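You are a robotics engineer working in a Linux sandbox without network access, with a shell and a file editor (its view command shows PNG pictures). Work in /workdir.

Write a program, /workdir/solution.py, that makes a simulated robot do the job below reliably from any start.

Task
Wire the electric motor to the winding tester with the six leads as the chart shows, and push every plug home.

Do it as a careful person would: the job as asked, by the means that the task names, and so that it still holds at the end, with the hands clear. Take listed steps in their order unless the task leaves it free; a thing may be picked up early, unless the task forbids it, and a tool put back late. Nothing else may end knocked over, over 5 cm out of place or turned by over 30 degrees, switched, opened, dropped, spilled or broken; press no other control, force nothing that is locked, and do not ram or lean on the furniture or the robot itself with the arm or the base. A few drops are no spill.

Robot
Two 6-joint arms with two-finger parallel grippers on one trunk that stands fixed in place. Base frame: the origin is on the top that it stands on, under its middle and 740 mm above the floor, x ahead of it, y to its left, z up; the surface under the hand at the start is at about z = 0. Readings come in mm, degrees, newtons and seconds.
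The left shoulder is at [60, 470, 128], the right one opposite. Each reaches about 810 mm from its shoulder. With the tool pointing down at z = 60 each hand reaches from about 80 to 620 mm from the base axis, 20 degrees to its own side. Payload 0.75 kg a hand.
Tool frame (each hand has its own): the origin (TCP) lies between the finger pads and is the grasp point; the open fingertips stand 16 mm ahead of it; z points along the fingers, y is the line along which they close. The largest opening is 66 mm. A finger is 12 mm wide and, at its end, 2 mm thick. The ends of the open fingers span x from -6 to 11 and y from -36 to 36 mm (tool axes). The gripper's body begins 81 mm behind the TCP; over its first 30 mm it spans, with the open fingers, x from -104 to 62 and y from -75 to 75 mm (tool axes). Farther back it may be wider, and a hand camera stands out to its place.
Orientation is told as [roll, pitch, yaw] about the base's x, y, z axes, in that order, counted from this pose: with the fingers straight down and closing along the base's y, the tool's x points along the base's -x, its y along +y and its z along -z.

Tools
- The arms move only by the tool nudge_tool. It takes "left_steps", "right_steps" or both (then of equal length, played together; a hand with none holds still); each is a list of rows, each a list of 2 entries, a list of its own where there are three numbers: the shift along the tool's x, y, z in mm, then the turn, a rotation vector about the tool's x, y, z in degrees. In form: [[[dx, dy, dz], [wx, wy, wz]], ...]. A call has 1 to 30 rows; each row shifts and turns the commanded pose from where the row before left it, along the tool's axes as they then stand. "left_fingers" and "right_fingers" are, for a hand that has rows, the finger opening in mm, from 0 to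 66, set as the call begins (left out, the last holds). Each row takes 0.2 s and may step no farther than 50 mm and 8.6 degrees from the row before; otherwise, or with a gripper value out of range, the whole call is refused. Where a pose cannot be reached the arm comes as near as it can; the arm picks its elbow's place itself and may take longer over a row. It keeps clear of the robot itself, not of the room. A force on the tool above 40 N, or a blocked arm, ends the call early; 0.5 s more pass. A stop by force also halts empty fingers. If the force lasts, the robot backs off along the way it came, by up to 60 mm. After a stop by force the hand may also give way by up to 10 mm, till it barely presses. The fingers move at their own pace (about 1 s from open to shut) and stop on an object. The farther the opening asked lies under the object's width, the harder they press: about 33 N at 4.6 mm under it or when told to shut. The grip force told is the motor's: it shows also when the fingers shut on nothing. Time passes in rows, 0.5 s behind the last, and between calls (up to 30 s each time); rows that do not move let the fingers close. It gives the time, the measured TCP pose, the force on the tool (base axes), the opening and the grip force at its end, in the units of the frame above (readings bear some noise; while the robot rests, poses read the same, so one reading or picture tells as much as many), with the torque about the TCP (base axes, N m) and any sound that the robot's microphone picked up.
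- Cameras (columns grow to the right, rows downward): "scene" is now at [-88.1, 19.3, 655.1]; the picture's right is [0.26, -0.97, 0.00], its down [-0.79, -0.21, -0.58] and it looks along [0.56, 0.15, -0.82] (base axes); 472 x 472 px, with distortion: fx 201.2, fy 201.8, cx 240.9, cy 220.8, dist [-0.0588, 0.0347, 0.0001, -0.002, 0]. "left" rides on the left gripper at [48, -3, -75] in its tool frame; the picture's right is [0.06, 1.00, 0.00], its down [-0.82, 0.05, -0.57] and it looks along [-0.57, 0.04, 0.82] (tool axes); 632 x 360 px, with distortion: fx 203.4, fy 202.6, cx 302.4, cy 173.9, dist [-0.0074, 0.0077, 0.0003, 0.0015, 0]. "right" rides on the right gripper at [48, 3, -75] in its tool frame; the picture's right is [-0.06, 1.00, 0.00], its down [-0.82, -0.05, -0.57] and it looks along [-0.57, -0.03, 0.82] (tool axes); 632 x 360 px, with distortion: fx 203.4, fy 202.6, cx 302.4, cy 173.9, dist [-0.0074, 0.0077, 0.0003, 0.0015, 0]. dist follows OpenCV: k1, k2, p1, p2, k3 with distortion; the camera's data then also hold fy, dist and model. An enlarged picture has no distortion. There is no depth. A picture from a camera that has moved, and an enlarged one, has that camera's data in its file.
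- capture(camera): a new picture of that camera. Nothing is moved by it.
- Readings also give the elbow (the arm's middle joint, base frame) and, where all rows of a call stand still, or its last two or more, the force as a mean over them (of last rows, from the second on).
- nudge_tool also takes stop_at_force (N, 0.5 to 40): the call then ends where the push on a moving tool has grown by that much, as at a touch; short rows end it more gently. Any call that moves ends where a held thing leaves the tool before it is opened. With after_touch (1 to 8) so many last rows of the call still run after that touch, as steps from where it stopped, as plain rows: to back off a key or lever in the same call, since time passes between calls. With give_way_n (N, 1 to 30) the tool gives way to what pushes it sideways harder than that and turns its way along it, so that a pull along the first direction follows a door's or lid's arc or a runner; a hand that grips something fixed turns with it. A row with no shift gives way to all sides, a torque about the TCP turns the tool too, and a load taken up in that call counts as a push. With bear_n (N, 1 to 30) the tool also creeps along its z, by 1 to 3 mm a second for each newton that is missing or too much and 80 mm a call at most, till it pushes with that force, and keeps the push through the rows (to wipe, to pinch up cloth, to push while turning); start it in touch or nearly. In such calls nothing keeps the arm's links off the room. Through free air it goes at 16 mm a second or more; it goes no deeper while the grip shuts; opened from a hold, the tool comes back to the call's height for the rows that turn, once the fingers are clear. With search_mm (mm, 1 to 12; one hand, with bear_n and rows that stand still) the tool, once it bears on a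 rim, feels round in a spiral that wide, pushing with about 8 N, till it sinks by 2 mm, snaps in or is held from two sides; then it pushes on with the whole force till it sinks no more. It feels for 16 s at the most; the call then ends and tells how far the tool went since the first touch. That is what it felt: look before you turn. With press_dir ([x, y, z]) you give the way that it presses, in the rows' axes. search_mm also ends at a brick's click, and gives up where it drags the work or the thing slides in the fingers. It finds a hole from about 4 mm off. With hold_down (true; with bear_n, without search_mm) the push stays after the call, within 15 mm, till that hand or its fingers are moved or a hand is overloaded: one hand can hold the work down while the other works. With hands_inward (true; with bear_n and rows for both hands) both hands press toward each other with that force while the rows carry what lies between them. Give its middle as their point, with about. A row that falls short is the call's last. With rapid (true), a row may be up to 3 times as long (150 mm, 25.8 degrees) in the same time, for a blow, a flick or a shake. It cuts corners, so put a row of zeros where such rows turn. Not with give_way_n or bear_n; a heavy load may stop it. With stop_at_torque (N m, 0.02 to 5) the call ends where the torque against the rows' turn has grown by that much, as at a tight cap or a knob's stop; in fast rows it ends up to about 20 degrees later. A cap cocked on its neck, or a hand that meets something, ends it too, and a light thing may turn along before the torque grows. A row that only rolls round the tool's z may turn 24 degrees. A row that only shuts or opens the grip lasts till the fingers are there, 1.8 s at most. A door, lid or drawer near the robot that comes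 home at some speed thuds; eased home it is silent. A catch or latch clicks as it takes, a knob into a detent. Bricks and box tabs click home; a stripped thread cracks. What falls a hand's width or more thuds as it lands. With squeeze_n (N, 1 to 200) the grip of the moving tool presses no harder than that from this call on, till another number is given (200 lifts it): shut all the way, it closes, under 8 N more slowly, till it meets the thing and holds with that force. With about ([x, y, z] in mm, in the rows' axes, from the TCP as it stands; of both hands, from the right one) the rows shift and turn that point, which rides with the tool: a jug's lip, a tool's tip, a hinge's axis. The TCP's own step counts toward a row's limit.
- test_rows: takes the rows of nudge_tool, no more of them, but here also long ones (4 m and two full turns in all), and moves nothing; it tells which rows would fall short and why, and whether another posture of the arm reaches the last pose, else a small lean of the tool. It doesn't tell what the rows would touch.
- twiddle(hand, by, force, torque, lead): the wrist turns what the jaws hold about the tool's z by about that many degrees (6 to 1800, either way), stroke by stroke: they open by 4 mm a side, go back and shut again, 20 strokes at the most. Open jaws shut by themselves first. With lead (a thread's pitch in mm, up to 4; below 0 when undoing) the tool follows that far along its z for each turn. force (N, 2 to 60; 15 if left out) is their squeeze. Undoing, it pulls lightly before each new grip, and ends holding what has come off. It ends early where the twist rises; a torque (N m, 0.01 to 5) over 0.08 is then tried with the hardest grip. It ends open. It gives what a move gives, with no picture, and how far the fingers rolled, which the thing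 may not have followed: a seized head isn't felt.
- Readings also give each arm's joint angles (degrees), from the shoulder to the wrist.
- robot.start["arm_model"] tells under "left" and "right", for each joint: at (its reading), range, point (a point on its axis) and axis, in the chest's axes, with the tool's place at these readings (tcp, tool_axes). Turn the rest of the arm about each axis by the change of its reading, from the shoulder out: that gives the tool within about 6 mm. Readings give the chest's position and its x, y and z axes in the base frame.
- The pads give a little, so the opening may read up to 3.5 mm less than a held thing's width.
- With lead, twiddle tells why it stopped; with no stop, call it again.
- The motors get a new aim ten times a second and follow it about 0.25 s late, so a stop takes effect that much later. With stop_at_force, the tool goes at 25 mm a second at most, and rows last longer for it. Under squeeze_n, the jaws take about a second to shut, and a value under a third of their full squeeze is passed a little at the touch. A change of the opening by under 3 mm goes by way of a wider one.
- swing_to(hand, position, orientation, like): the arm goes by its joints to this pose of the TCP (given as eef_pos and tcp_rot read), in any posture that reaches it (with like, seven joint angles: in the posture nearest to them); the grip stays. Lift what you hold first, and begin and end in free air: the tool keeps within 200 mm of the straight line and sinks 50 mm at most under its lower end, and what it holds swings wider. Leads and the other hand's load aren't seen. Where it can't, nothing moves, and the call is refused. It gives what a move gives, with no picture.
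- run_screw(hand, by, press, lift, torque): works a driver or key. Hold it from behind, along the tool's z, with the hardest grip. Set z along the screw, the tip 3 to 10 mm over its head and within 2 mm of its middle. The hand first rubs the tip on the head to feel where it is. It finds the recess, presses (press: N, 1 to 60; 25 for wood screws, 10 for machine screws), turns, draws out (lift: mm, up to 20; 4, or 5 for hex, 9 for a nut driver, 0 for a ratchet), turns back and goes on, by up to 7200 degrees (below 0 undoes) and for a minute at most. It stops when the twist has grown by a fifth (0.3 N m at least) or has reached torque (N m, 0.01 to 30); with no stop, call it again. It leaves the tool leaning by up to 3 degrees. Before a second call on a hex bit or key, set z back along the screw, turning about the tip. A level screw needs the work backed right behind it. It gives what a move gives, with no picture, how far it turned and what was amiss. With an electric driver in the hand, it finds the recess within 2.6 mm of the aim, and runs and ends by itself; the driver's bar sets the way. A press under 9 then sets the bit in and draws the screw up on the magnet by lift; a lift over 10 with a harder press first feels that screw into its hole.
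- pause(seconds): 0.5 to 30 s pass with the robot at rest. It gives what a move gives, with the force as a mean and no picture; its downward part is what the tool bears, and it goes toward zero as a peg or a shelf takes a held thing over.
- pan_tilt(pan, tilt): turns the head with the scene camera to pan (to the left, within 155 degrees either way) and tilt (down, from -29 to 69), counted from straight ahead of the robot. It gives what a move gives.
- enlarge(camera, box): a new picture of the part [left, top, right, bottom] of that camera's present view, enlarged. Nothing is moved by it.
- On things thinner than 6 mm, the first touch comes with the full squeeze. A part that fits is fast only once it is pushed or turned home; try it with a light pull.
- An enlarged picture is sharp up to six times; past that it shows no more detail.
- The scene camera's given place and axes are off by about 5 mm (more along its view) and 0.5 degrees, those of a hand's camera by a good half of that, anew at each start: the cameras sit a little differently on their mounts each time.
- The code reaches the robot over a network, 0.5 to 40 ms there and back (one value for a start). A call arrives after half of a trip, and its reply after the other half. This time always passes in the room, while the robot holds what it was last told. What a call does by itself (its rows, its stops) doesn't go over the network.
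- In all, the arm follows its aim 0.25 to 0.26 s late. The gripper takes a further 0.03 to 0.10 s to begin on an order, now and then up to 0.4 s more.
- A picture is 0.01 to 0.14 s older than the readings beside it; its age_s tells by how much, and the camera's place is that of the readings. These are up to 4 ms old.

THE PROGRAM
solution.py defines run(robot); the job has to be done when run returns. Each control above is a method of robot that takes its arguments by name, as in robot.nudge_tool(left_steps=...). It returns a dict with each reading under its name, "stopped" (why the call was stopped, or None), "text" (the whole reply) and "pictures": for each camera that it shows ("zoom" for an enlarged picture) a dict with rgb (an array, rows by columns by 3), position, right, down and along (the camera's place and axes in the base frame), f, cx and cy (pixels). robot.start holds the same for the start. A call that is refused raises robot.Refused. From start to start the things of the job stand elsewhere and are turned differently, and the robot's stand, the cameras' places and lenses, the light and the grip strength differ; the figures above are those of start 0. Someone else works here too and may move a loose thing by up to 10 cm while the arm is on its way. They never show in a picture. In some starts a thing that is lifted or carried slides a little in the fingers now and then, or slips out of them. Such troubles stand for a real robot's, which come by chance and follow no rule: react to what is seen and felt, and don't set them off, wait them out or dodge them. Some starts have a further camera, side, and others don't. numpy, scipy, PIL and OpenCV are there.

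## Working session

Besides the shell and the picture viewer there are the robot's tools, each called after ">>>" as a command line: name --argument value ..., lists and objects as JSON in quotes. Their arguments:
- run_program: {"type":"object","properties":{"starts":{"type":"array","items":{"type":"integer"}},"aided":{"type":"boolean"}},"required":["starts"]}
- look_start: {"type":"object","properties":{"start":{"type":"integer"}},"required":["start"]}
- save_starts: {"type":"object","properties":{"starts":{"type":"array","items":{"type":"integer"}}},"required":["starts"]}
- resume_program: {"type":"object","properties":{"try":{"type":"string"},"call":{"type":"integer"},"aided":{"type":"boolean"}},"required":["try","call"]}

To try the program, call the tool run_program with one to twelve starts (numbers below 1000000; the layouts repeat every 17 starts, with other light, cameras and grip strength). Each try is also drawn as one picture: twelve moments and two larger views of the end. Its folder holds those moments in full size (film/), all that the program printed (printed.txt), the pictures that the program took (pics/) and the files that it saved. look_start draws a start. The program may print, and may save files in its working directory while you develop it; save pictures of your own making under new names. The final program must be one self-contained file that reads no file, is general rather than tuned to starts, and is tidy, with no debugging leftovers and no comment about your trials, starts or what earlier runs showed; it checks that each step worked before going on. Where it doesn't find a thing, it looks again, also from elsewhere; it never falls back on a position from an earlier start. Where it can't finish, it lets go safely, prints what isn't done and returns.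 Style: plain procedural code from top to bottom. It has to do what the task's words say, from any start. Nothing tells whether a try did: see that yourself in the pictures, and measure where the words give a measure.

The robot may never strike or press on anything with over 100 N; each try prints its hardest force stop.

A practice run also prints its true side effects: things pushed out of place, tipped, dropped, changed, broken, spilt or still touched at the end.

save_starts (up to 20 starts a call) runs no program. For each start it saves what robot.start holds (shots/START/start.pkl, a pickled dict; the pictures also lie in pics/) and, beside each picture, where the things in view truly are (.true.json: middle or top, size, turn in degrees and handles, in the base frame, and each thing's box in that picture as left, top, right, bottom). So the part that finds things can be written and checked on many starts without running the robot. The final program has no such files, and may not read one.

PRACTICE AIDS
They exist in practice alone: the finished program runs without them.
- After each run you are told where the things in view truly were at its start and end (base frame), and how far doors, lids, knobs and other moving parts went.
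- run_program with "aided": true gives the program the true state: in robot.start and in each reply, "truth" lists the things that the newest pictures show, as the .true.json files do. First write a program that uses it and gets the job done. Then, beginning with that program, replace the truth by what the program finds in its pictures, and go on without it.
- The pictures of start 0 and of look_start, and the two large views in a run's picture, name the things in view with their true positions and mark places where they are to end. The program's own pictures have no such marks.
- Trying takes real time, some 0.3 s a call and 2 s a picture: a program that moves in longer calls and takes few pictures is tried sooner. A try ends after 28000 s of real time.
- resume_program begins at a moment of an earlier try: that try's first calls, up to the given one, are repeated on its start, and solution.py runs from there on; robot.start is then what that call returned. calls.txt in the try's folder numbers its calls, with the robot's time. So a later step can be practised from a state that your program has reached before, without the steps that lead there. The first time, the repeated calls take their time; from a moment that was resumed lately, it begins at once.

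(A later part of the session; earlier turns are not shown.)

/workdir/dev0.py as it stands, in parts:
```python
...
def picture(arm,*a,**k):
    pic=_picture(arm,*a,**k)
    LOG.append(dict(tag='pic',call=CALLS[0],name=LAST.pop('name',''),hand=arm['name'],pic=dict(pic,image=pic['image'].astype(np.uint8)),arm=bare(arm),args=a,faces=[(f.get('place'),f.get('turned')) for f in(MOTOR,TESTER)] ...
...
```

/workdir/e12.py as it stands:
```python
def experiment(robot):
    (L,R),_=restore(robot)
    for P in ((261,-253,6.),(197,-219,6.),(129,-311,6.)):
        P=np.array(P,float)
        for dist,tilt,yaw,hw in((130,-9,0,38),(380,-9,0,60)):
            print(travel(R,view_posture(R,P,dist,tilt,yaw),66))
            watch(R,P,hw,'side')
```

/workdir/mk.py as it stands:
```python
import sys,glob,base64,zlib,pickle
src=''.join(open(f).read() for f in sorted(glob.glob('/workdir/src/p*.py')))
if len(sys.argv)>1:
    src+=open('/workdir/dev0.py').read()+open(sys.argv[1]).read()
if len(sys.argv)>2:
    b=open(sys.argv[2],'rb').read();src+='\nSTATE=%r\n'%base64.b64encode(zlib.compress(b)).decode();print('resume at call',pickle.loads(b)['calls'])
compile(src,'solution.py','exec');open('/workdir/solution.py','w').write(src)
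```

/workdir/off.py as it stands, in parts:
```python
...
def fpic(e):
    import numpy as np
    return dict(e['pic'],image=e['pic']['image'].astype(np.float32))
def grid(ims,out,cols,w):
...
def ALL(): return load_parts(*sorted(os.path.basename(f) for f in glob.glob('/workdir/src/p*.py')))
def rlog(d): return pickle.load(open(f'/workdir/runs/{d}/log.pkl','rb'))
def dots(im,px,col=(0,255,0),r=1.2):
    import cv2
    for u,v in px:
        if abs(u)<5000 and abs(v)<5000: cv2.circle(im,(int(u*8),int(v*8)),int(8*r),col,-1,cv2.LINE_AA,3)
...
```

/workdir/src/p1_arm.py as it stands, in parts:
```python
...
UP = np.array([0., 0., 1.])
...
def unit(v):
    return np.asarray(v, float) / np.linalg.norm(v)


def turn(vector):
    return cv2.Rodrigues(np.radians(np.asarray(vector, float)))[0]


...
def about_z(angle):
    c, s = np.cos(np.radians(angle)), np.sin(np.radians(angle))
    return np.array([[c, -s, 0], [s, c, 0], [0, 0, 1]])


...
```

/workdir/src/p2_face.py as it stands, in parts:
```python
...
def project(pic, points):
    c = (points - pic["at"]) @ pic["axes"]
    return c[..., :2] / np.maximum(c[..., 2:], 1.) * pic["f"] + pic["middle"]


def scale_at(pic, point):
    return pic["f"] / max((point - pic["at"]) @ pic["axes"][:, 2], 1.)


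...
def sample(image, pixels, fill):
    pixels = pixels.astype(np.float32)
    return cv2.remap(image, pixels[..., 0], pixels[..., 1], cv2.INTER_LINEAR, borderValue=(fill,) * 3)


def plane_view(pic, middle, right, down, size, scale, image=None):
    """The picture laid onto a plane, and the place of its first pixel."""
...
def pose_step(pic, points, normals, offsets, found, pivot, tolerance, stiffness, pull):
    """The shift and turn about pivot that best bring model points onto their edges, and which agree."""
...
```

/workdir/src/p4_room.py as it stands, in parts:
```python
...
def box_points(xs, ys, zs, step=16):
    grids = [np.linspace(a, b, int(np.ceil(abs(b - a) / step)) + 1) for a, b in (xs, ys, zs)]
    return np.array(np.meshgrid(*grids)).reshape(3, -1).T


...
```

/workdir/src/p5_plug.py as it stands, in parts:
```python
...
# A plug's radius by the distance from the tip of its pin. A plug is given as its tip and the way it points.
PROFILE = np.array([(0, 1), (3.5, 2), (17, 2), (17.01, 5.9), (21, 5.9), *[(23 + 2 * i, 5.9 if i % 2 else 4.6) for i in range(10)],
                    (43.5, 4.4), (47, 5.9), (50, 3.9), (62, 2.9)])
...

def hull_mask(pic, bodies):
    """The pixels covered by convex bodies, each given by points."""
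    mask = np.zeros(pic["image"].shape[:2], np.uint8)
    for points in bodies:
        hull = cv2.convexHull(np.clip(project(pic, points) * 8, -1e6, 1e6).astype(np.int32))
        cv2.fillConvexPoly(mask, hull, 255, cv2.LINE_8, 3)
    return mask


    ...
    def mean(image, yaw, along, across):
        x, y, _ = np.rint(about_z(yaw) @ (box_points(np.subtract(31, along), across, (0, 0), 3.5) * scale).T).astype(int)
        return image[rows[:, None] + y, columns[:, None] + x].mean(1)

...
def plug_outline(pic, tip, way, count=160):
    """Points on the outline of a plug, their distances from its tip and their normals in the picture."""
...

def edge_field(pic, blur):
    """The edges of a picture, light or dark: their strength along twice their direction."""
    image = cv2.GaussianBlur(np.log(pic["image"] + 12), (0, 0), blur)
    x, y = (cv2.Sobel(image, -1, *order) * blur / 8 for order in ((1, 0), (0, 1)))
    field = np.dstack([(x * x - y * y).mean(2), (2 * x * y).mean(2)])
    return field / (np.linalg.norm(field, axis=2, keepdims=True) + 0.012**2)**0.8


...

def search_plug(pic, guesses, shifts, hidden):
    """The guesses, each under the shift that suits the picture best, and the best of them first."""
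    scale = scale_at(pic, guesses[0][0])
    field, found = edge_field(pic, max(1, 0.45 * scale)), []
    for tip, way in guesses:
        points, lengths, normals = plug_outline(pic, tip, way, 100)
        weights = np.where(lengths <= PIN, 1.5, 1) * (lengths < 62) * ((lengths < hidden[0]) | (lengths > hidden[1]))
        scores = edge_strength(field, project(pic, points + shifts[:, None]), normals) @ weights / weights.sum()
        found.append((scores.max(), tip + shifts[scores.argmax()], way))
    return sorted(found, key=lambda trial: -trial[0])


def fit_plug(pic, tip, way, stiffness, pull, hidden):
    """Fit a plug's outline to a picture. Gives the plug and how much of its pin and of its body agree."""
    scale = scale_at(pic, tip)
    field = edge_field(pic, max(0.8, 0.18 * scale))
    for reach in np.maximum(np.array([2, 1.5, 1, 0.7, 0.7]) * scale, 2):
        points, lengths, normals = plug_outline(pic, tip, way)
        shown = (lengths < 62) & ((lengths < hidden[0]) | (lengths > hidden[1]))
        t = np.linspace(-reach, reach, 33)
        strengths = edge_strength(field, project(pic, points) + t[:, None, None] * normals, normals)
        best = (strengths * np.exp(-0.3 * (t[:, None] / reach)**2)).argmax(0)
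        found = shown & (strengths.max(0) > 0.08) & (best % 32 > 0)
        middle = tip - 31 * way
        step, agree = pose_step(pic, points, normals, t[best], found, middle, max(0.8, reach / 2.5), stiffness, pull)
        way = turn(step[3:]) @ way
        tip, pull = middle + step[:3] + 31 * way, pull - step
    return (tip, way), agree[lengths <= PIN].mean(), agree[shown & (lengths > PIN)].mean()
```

```bash
cd /workdir && sed -i 's/(197,-219,6.),(129,-311,6.)/(185,-235,6.),(123,-329,6.)/' e12.py && python mk.py e12.py runs/011_start1/snap_survey.pkl
```

```text
resume at call 23
```

>>> resume_program --try "011_start1" --call 23

```text
start 1: the program ran to its end; ended at 53 s after 12 calls; force stops 0; side effects: none; picture: runs/017_start1/film.png
truly, at the start (base frame, mm): grey lead middle [163.0, -51.0, 2.0]; grey plug middle [202.0, 228.0, 6.0], turned 171.0 degrees; grey plug middle [123.0, -329.0, 6.0], turned 171.0 degrees; red lead middle [217.0, 44.0, 2.0]; red plug middle [250.0, 323.0, 6.0], turned 172.0 degrees; red plug middle [185.0, -235.0, 6.0], turned 172.0 degrees; brown lead middle [270.0, 28.0, 2.0]; brown plug middle [282.0, 308.0, 6.0], turned 177.0 degrees; brown plug middle [261.0, -253.0, 6.0], turned 177.0 degrees; blue lead middle [315.0, -16.0, 2.0]; blue plug middle [319.0, 265.0, 6.0], turned 178.0 degrees; blue plug middle [316.0, -298.0, 6.0], turned 179.0 degrees; black lead middle [401.0, -29.0, 2.0]; black plug middle [402.0, 252.0, 6.0], turned 179.0 degrees; black plug middle [400.0, -310.0, 6.0], turned 179.0 degrees; yellow lead middle [337.0, 61.0, 2.0]
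truly, at the end (base frame, mm): grey lead middle [163.0, -51.0, 2.0]; grey plug middle [202.0, 228.0, 6.0], turned 171.0 degrees; grey plug middle [123.0, -329.0, 6.0], turned 171.0 degrees; red lead middle [217.0, 44.0, 2.0]; red plug middle [250.0, 323.0, 6.0], turned 172.0 degrees; red plug middle [185.0, -235.0, 6.0], turned 172.0 degrees; brown lead middle [270.0, 28.0, 2.0]; brown plug middle [282.0, 308.0, 6.0], turned 177.0 degrees; brown plug middle [261.0, -253.0, 6.0], turned 177.0 degrees; blue lead middle [315.0, -16.0, 2.0]; blue plug middle [319.0, 265.0, 6.0], turned 178.0 degrees; blue plug middle [316.0, -298.0, 6.0], turned 179.0 degrees; black lead middle [401.0, -29.0, 2.0]; black plug middle [402.0, 252.0, 6.0], turned 179.0 degrees; black plug middle [400.0, -310.0, 6.0], turned 179.0 degrees; yellow lead middle [337.0, 61.0, 2.0]
True
True
True
True
True
True
```

```bash
cd /workdir && cat > t19.py <<'E'
from off import *
globals().update(ALL())
np.set_printoptions(precision=2,suppress=True,linewidth=220)
P=[e for e in rlog('017_start1') if e['tag']=='pic']
ims=[]
for e,yaw in zip(P,(-93,-93,-98,-98,-99,-99)):
    pic=fpic(e);M=e['args'][0]
    G=[(M+31*w,w) for w in [about_z(yaw+y+f)[:,0] for y in range(-12,13,4) for f in(0,180)]]
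    r=search_plug(pic,G,box_points((-8,8),(-12,12),(0,0),0.8),(0,0))
    print(np.array([x[0] for x in r]))
    pl,a,b=fit_plug(pic,*r[0][1:],np.diag([.01,.01,3,30,30,.01]),np.zeros(6),(0,0));print(pl,a,b)
    w=unit(pl[1]*[1,1,0]);v,c=plane_view(pic,pl[0]-31*pl[1],-w,np.cross(w,UP)*-1,(76,18),24)
    v=np.clip(v*1.5,0,255).astype(np.uint8)
    for s,rr in PROFILE: dots(v,[((s+7)*24-.5,(9+k*rr)*24-.5) for k in(1,-1)],r=2)
    if scale_at(pic,M)>5: ims.append(v)
grid(ims,'a',1,1824)
E
python t19.py
```

```text
[0.42 0.38 0.3  0.29 0.24 0.22 0.19 0.19 0.16 0.16 0.15 0.13 0.13 0.12]
(array([ 262.53, -283.89,    4.51]), array([-0.03, -1.  ,  0.  ])) 0.16666666666666666 0.8125
[0.41 0.38 0.28 0.27 0.24 0.22 0.2  0.19 0.16 0.16 0.15 0.13 0.13 0.11]
(array([ 262.96, -284.59,    5.74]), array([-0.03, -1.  ,  0.  ])) 0.8421052631578947 0.9009009009009009
[0.41 0.38 0.29 0.28 0.24 0.24 0.2  0.19 0.18 0.17 0.16 0.15 0.15 0.14]
(array([ 184.28, -265.84,    4.61]), array([-0.1 , -0.99,  0.  ])) 0.6216216216216216 0.8288288288288288
[0.42 0.41 0.3  0.3  0.24 0.23 0.21 0.21 0.17 0.17 0.16 0.15 0.14 0.12]
(array([ 184.07, -266.69,    5.65]), array([-0.1 , -0.99,  0.  ])) 0.8157894736842105 0.8272727272727273
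[0.31 0.27 0.17 0.16 0.16 0.15 0.14 0.13 0.12 0.11 0.1  0.1  0.09 0.08]
(array([ 124.3 , -360.7 ,    6.16]), array([-0.11, -0.99, -0.  ])) 0.3783783783783784 0.7027027027027027
[0.3  0.27 0.19 0.19 0.18 0.17 0.15 0.15 0.13 0.13 0.13 0.11 0.11 0.1 ]
(array([ 121.51, -361.19,    6.11]), array([-0.16, -0.99, -0.  ])) 0.7692307692307693 0.6238532110091743
```

View /workdir/v/a.png

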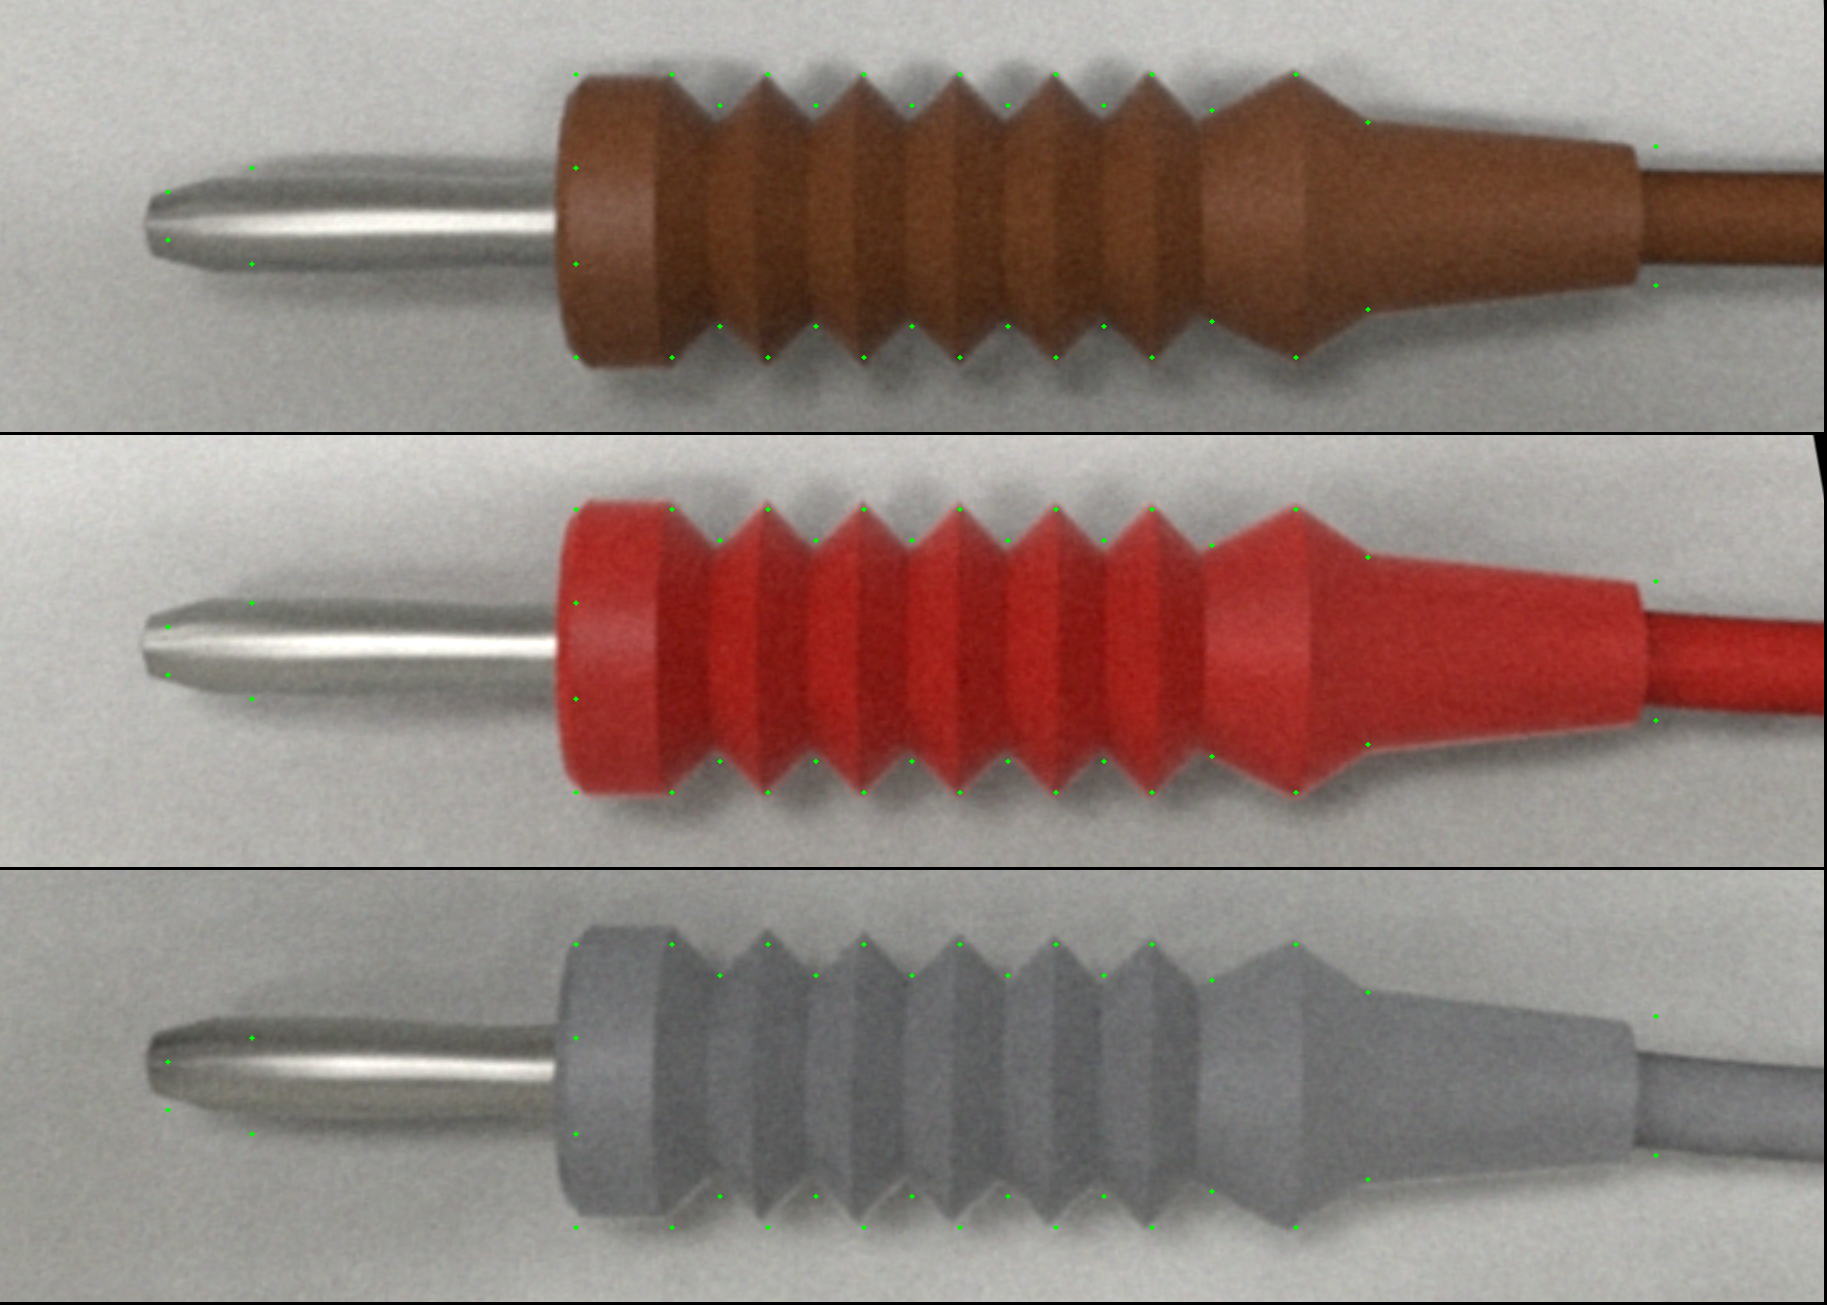

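```bash
cd /workdir && python - <<'E'
s=open('src/p5_plug.py').read()
a=s.index('PROFILE = ');b=s.index('\n\n\ndef hull_mask')
s=s[:a]+'''PROFILE = np.array([(0, 1.2), (3, 2), (17.99, 2), (18, 5.95), *[(22 + 2 * i, 4.2 if i % 2 else 5.95) for i in range(12)],
                    (48, 5.95), (51, 3.9), (62, 2.9)])
PIN = 18.'''+s[b:]
a=s.index('def edge_field')
s=s[:a]+'''def search_plug(pic, guesses, shifts, hidden):
    """The guess and shift under which a plug's outline lies best along the picture's edges, and its score."""
    blur = max(1, 0.4 * scale_at(pic, guesses[0][0]))
    image = cv2.GaussianBlur(np.log(pic["image"] + 12), (0, 0), blur)
    x, y = (cv2.Sobel(image, -1, *order) * blur / 8 for order in ((1, 0), (0, 1)))
    edges = np.dstack([(x * x - y * y).mean(2), (2 * x * y).mean(2)])
    edges /= (np.linalg.norm(edges, axis=2, keepdims=True) + 0.012**2)**0.85
    found = []
    for tip, way in guesses:
        points, lengths, normals = plug_outline(pic, tip, way, 100)
        x, y = normals.T
        along = (sample(edges, project(pic, points + shifts[:, None]), 0) * np.c_[x * x - y * y, 2 * x * y]).sum(2)
        scores = along[:, (lengths < 62) & ((lengths <= hidden[0]) | (lengths > hidden[1]))].mean(1)
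        found.append((scores.max(), tip + shifts[scores.argmax()], way))
    return max(found, key=lambda trial: trial[0])


def sharp_edges(pic, pixels, normals, reach):
    """Offsets along the normals of a closed outline to the sharpest edges near it, light or dark."""
    t = np.arange(-round(2 * reach) - 5, round(2 * reach) + 6) / 2
    lines = sample(pic["image"], pixels[:, None] + normals[:, None] * t[:, None], -1e4)
    inside = lines.min((1, 2)) >= 0
    lines = cv2.GaussianBlur(np.log(np.maximum(lines, 0) + 12), (9, 5), 1.6, sigmaY=1.2)
    slope = np.linalg.norm(lines[:, 6:-4] - lines[:, 4:-6], axis=2)
    best = (slope * np.exp(-0.6 * (t[5:-5] / reach)**2)).argmax(1).clip(1, slope.shape[1] - 2)
    a, b, c = (slope[np.arange(len(best)), best + i] for i in (-1, 0, 1))
    return (t[5 + best] + 0.25 * np.clip((a - c) / np.minimum(a - 2 * b + c, -1e-6), -2, 2),
            inside & (b > 0.03) & (b > 0.95 * np.maximum(a, c)))


def fit_plug(pic, tip, way, stiffness, pull, hidden):
    """Fit a plug's outline to a picture. Gives the plug and the share of its outline that agrees."""
    for reach in np.maximum(np.array([1.6, 1.2, 0.9, 0.6, 0.6]) * scale_at(pic, tip), 2):
        points, lengths, normals = plug_outline(pic, tip, way, 320)
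        shown = (lengths < 3) | (lengths >= PIN) & (lengths < 62) & ((lengths <= hidden[0]) | (lengths > hidden[1]))
        offsets, found = sharp_edges(pic, project(pic, points), normals, reach)
        middle = tip - 31 * way
        step, agree = pose_step(pic, points, normals, offsets, found & shown, middle, max(0.7, reach / 3), stiffness, pull)
        way = turn(step[3:]) @ way
        tip, pull = middle + step[:3] + 31 * way, pull - step
    return (tip, way), agree[shown].mean()
'''
open('src/p5_plug.py','w').write(s)
E
cat > t18.py <<'E'
from off import *
globals().update(ALL())
np.set_printoptions(precision=2,suppress=True,linewidth=220)
P=[e for e in rlog('012_start1') if e['tag']=='pic'][:3]+[e for e in rlog('017_start1') if e['tag']=='pic']
ims=[]
for e in P:
    pic=fpic(e);M=e['args'][0]
    t=time.time()
    G=[(M+31*w,w) for w in [about_z(-95+y)[:,0] for y in range(-12,13,4)]]
    hid=(18,45) if e['name']=='closed' else (0,0)
    r=search_plug(pic,G,box_points((-8,8),(-12,12),(0,0),0.8),hid)
    pl,a=fit_plug(pic,*r[1:],np.diag([.01,.01,.3,.03,.03,.01]),np.zeros(6),hid);print('%.2f'%r[0],pl[0]-31*pl[1],pl[1]*57.3,a,time.time()-t)
    im=cv2.resize(np.clip(pic['image']*1.7,0,255).astype(np.uint8),None,fx=2,fy=2);pts,s,n=plug_outline(pic,*pl);dots(im,project(pic,pts)*2+.5,r=1);ims.append(im[:,350:950] if len(ims)<3 else im[200:500,:])
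grid(ims[:3],'a',3,600);grid(ims[-2:],'b',1,1264)
E
python t18.py
```

```text
0.45 [ 263.2  -253.15    5.99] [ -1.63 -57.24  -2.16] 0.7909836065573771 0.12489962577819824
0.53 [ 263.36 -252.85    5.97] [ -1.79 -57.23  -2.18] 0.8669354838709677 0.10928034782409668
0.22 [ 260.21 -251.24    4.82] [  1.15 -56.98   5.96] 0.3142857142857143 0.10899019241333008
0.49 [ 263.73 -253.93    3.75] [ -1.53 -57.27  -1.09] 0.9786324786324786 0.11097264289855957
0.49 [ 263.73 -254.57    2.79] [ -1.53 -57.28  -0.04] 0.9177489177489178 0.10779023170471191
0.48 [ 187.24 -235.98    4.33] [ -6.05 -56.98  -0.67] 0.9743589743589743 0.12286877632141113
0.46 [ 187.18 -236.88    2.44] [ -6.04 -56.98   0.73] 0.8043478260869565 0.10500288009643555
0.33 [ 127.2  -330.95    5.21] [ -7.21 -56.81  -1.88] 0.948936170212766 0.1102757453918457
0.32 [ 126.69 -331.71    5.81] [ -7.34 -56.75  -3.01] 0.8927038626609443 0.10501456260681152
```

View /workdir/v/a.png

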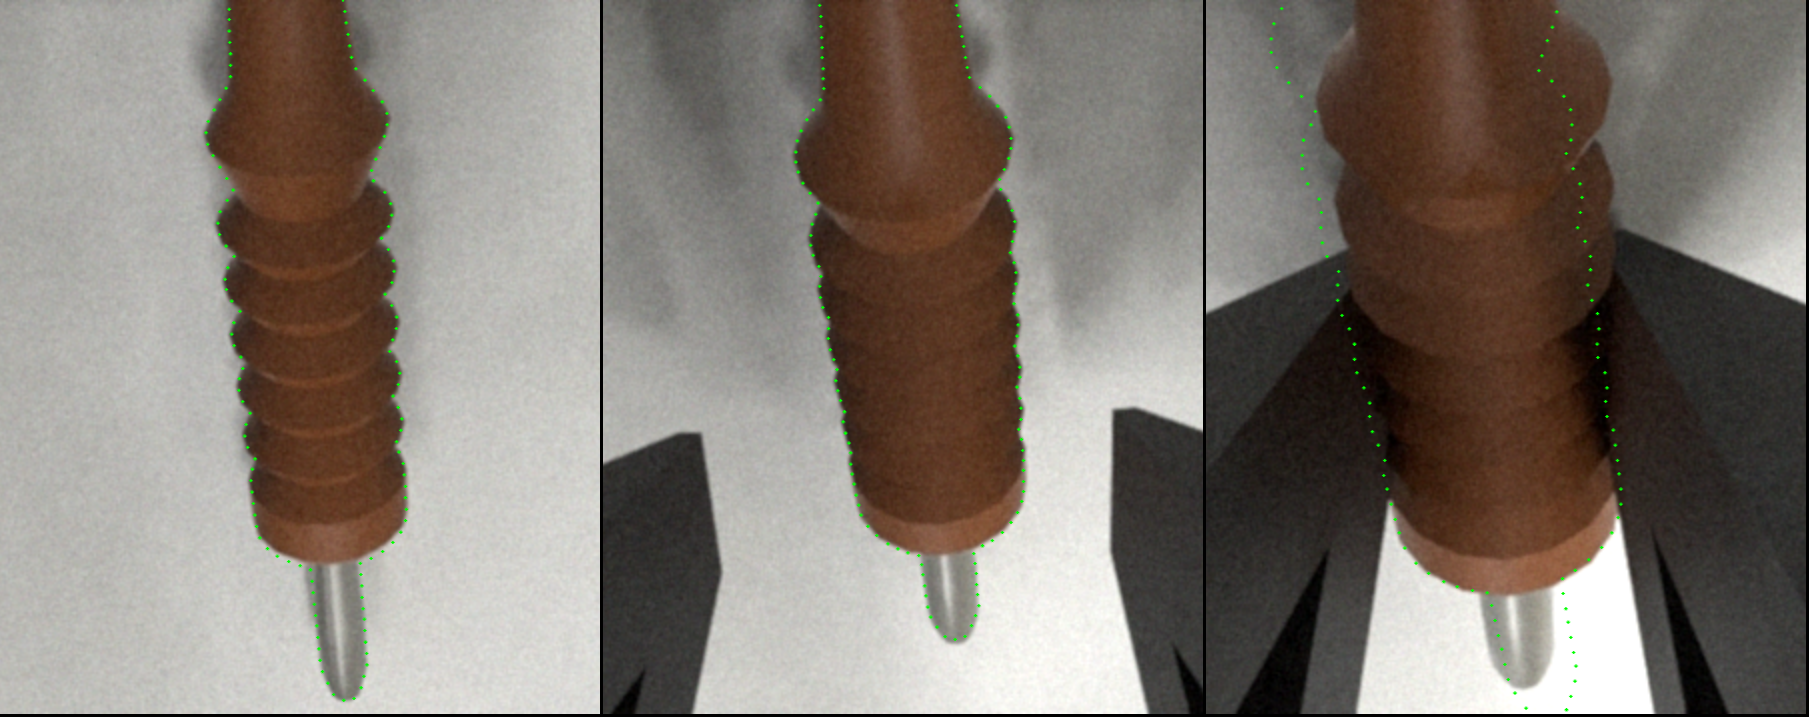

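```bash
cd /workdir && cat > t20.py <<'E'
from off import *
g=ALL();globals().update(g)
np.set_printoptions(precision=2,suppress=True,linewidth=220)
P=[e for e in rlog('012_start1') if e['tag']=='pic'][:2]+[e for e in rlog('017_start1') if e['tag']=='pic'][::2]
D=[]
for e in P:
    pic=fpic(e);M=e['args'][0]
    G=[(M+31*w,w) for w in [about_z(-95+y)[:,0] for y in range(-12,13,4)]]
    r=search_plug(pic,G,box_points((-8,8),(-12,12),(0,0),0.8),(0,0))
    pl,a=fit_plug(pic,*r[1:],np.diag([.01,.01,.3,300,300,.01]),np.zeros(6),(0,0))
    pts,s,n=plug_outline(pic,*pl,640);o,f=sharp_edges(pic,project(pic,pts),n,.8*scale_at(pic,M));o/=scale_at(pic,M)
    ax=unit(project(pic,pl[0])-project(pic,pl[0]-pl[1]));c=n@ax
    print(pl[0]-31*pl[1],a)
    for name,m in (('front',c>.35),('side',abs(c)<=.35),('back',c<-.35)):
        print('  ',name,' '.join('%g:%.2f'%(k,np.median(o[m&f&(s==k)])) for k in np.unique(s) if (m&f&(s==k)).sum()>2))
E
python t20.py
```

```text
[ 263.21 -253.14    6.34] 0.7366255144032922
   front 0:0.14 13:-0.49 18:-0.65 26:-0.06 30:-0.06 34:-0.01 38:0.00 42:0.05 44:-0.04 48:0.03
   side 0:-0.34 3:-0.21 7:-0.05 10:-0.04 13:-0.16 18:-0.07 22:0.01 26:0.05 30:0.05 34:0.05 38:0.03 42:0.03 48:0.04 51:0.09 54:0.06
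   back 22:0.12 26:0.14 30:0.12 34:0.09 38:0.06 42:-0.05 48:-0.13 51:-0.19
[ 263.37 -252.98    6.27] 0.7620967741935484
   front 0:-0.67 3:-0.32 10:-0.65 18:-0.56 38:-0.01 42:0.06 48:0.11
   side 3:-0.21 7:-0.08 10:-0.02 18:-0.09 22:-0.05 26:-0.01 30:-0.00 34:0.01 38:0.01 42:0.00 48:0.02 51:0.08 54:0.07 58:0.01
   back 42:0.00 48:-0.08
[ 263.72 -253.91    4.13] 0.9358974358974359
   front 0:-0.28 18:-0.02 24:-0.03 26:0.03 28:-0.06 30:0.02 32:-0.06 34:0.09 36:-0.03 38:0.01 40:-0.06 42:0.05 44:-0.12 48:0.02
   side 0:-0.02 3:-0.02 7:-0.13 10:-0.07 13:-0.24 18:0.02 22:0.10 24:-0.19 30:0.07 44:-0.17 48:0.08 51:0.13 54:0.09 58:0.04 62:0.02
   back 22:-0.07 24:-0.15 26:-0.08 28:-0.15 30:-0.08 32:-0.16 34:-0.11 36:-0.15 38:-0.03 40:-0.13 42:-0.01 44:-0.14 48:0.07 51:0.10 62:0.01
[ 187.23 -235.99    4.28] 0.9615384615384616
   front 0:-0.12 18:0.01 24:-0.02 26:0.05 28:-0.03 30:0.02 32:-0.04 34:-0.01 36:-0.09 38:-0.01 40:-0.11 42:-0.01 44:-0.14 48:0.01
   side 0:0.01 3:0.01 7:-0.01 10:-0.06 13:-0.22 18:0.09 22:0.09 26:0.04 30:0.02 34:0.03 38:0.05 42:0.03 44:-0.17 48:0.06 51:0.13 54:0.09 58:0.03 62:-0.01
   back 22:-0.13 24:-0.21 26:-0.14 28:-0.16 30:-0.09 32:-0.15 34:-0.14 36:-0.16 38:-0.07 40:-0.12 42:-0.04 44:-0.11 48:0.11 51:0.13 62:0.12
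[ 127.17 -330.94    5.57] 0.902127659574468
   front 0:-0.39 18:-0.05 24:-0.01 26:0.10 28:-0.07 30:0.06 32:-0.06 34:0.04 36:-0.07 38:0.05 40:-0.00 42:0.08 44:-0.05 48:0.09
   side 0:-0.10 3:-0.06 7:0.02 10:0.06 13:-0.15 18:0.12 22:0.09 32:0.14 34:0.02 40:-0.17 44:-0.15 48:0.12 51:0.15 54:0.09 58:0.06 62:0.05
   back 22:-0.07 24:-0.17 26:-0.07 28:-0.16 30:-0.08 32:-0.15 34:-0.10 36:-0.18 38:-0.07 40:-0.14 42:-0.01 44:-0.14 48:0.06 51:0.11 62:-0.05
```

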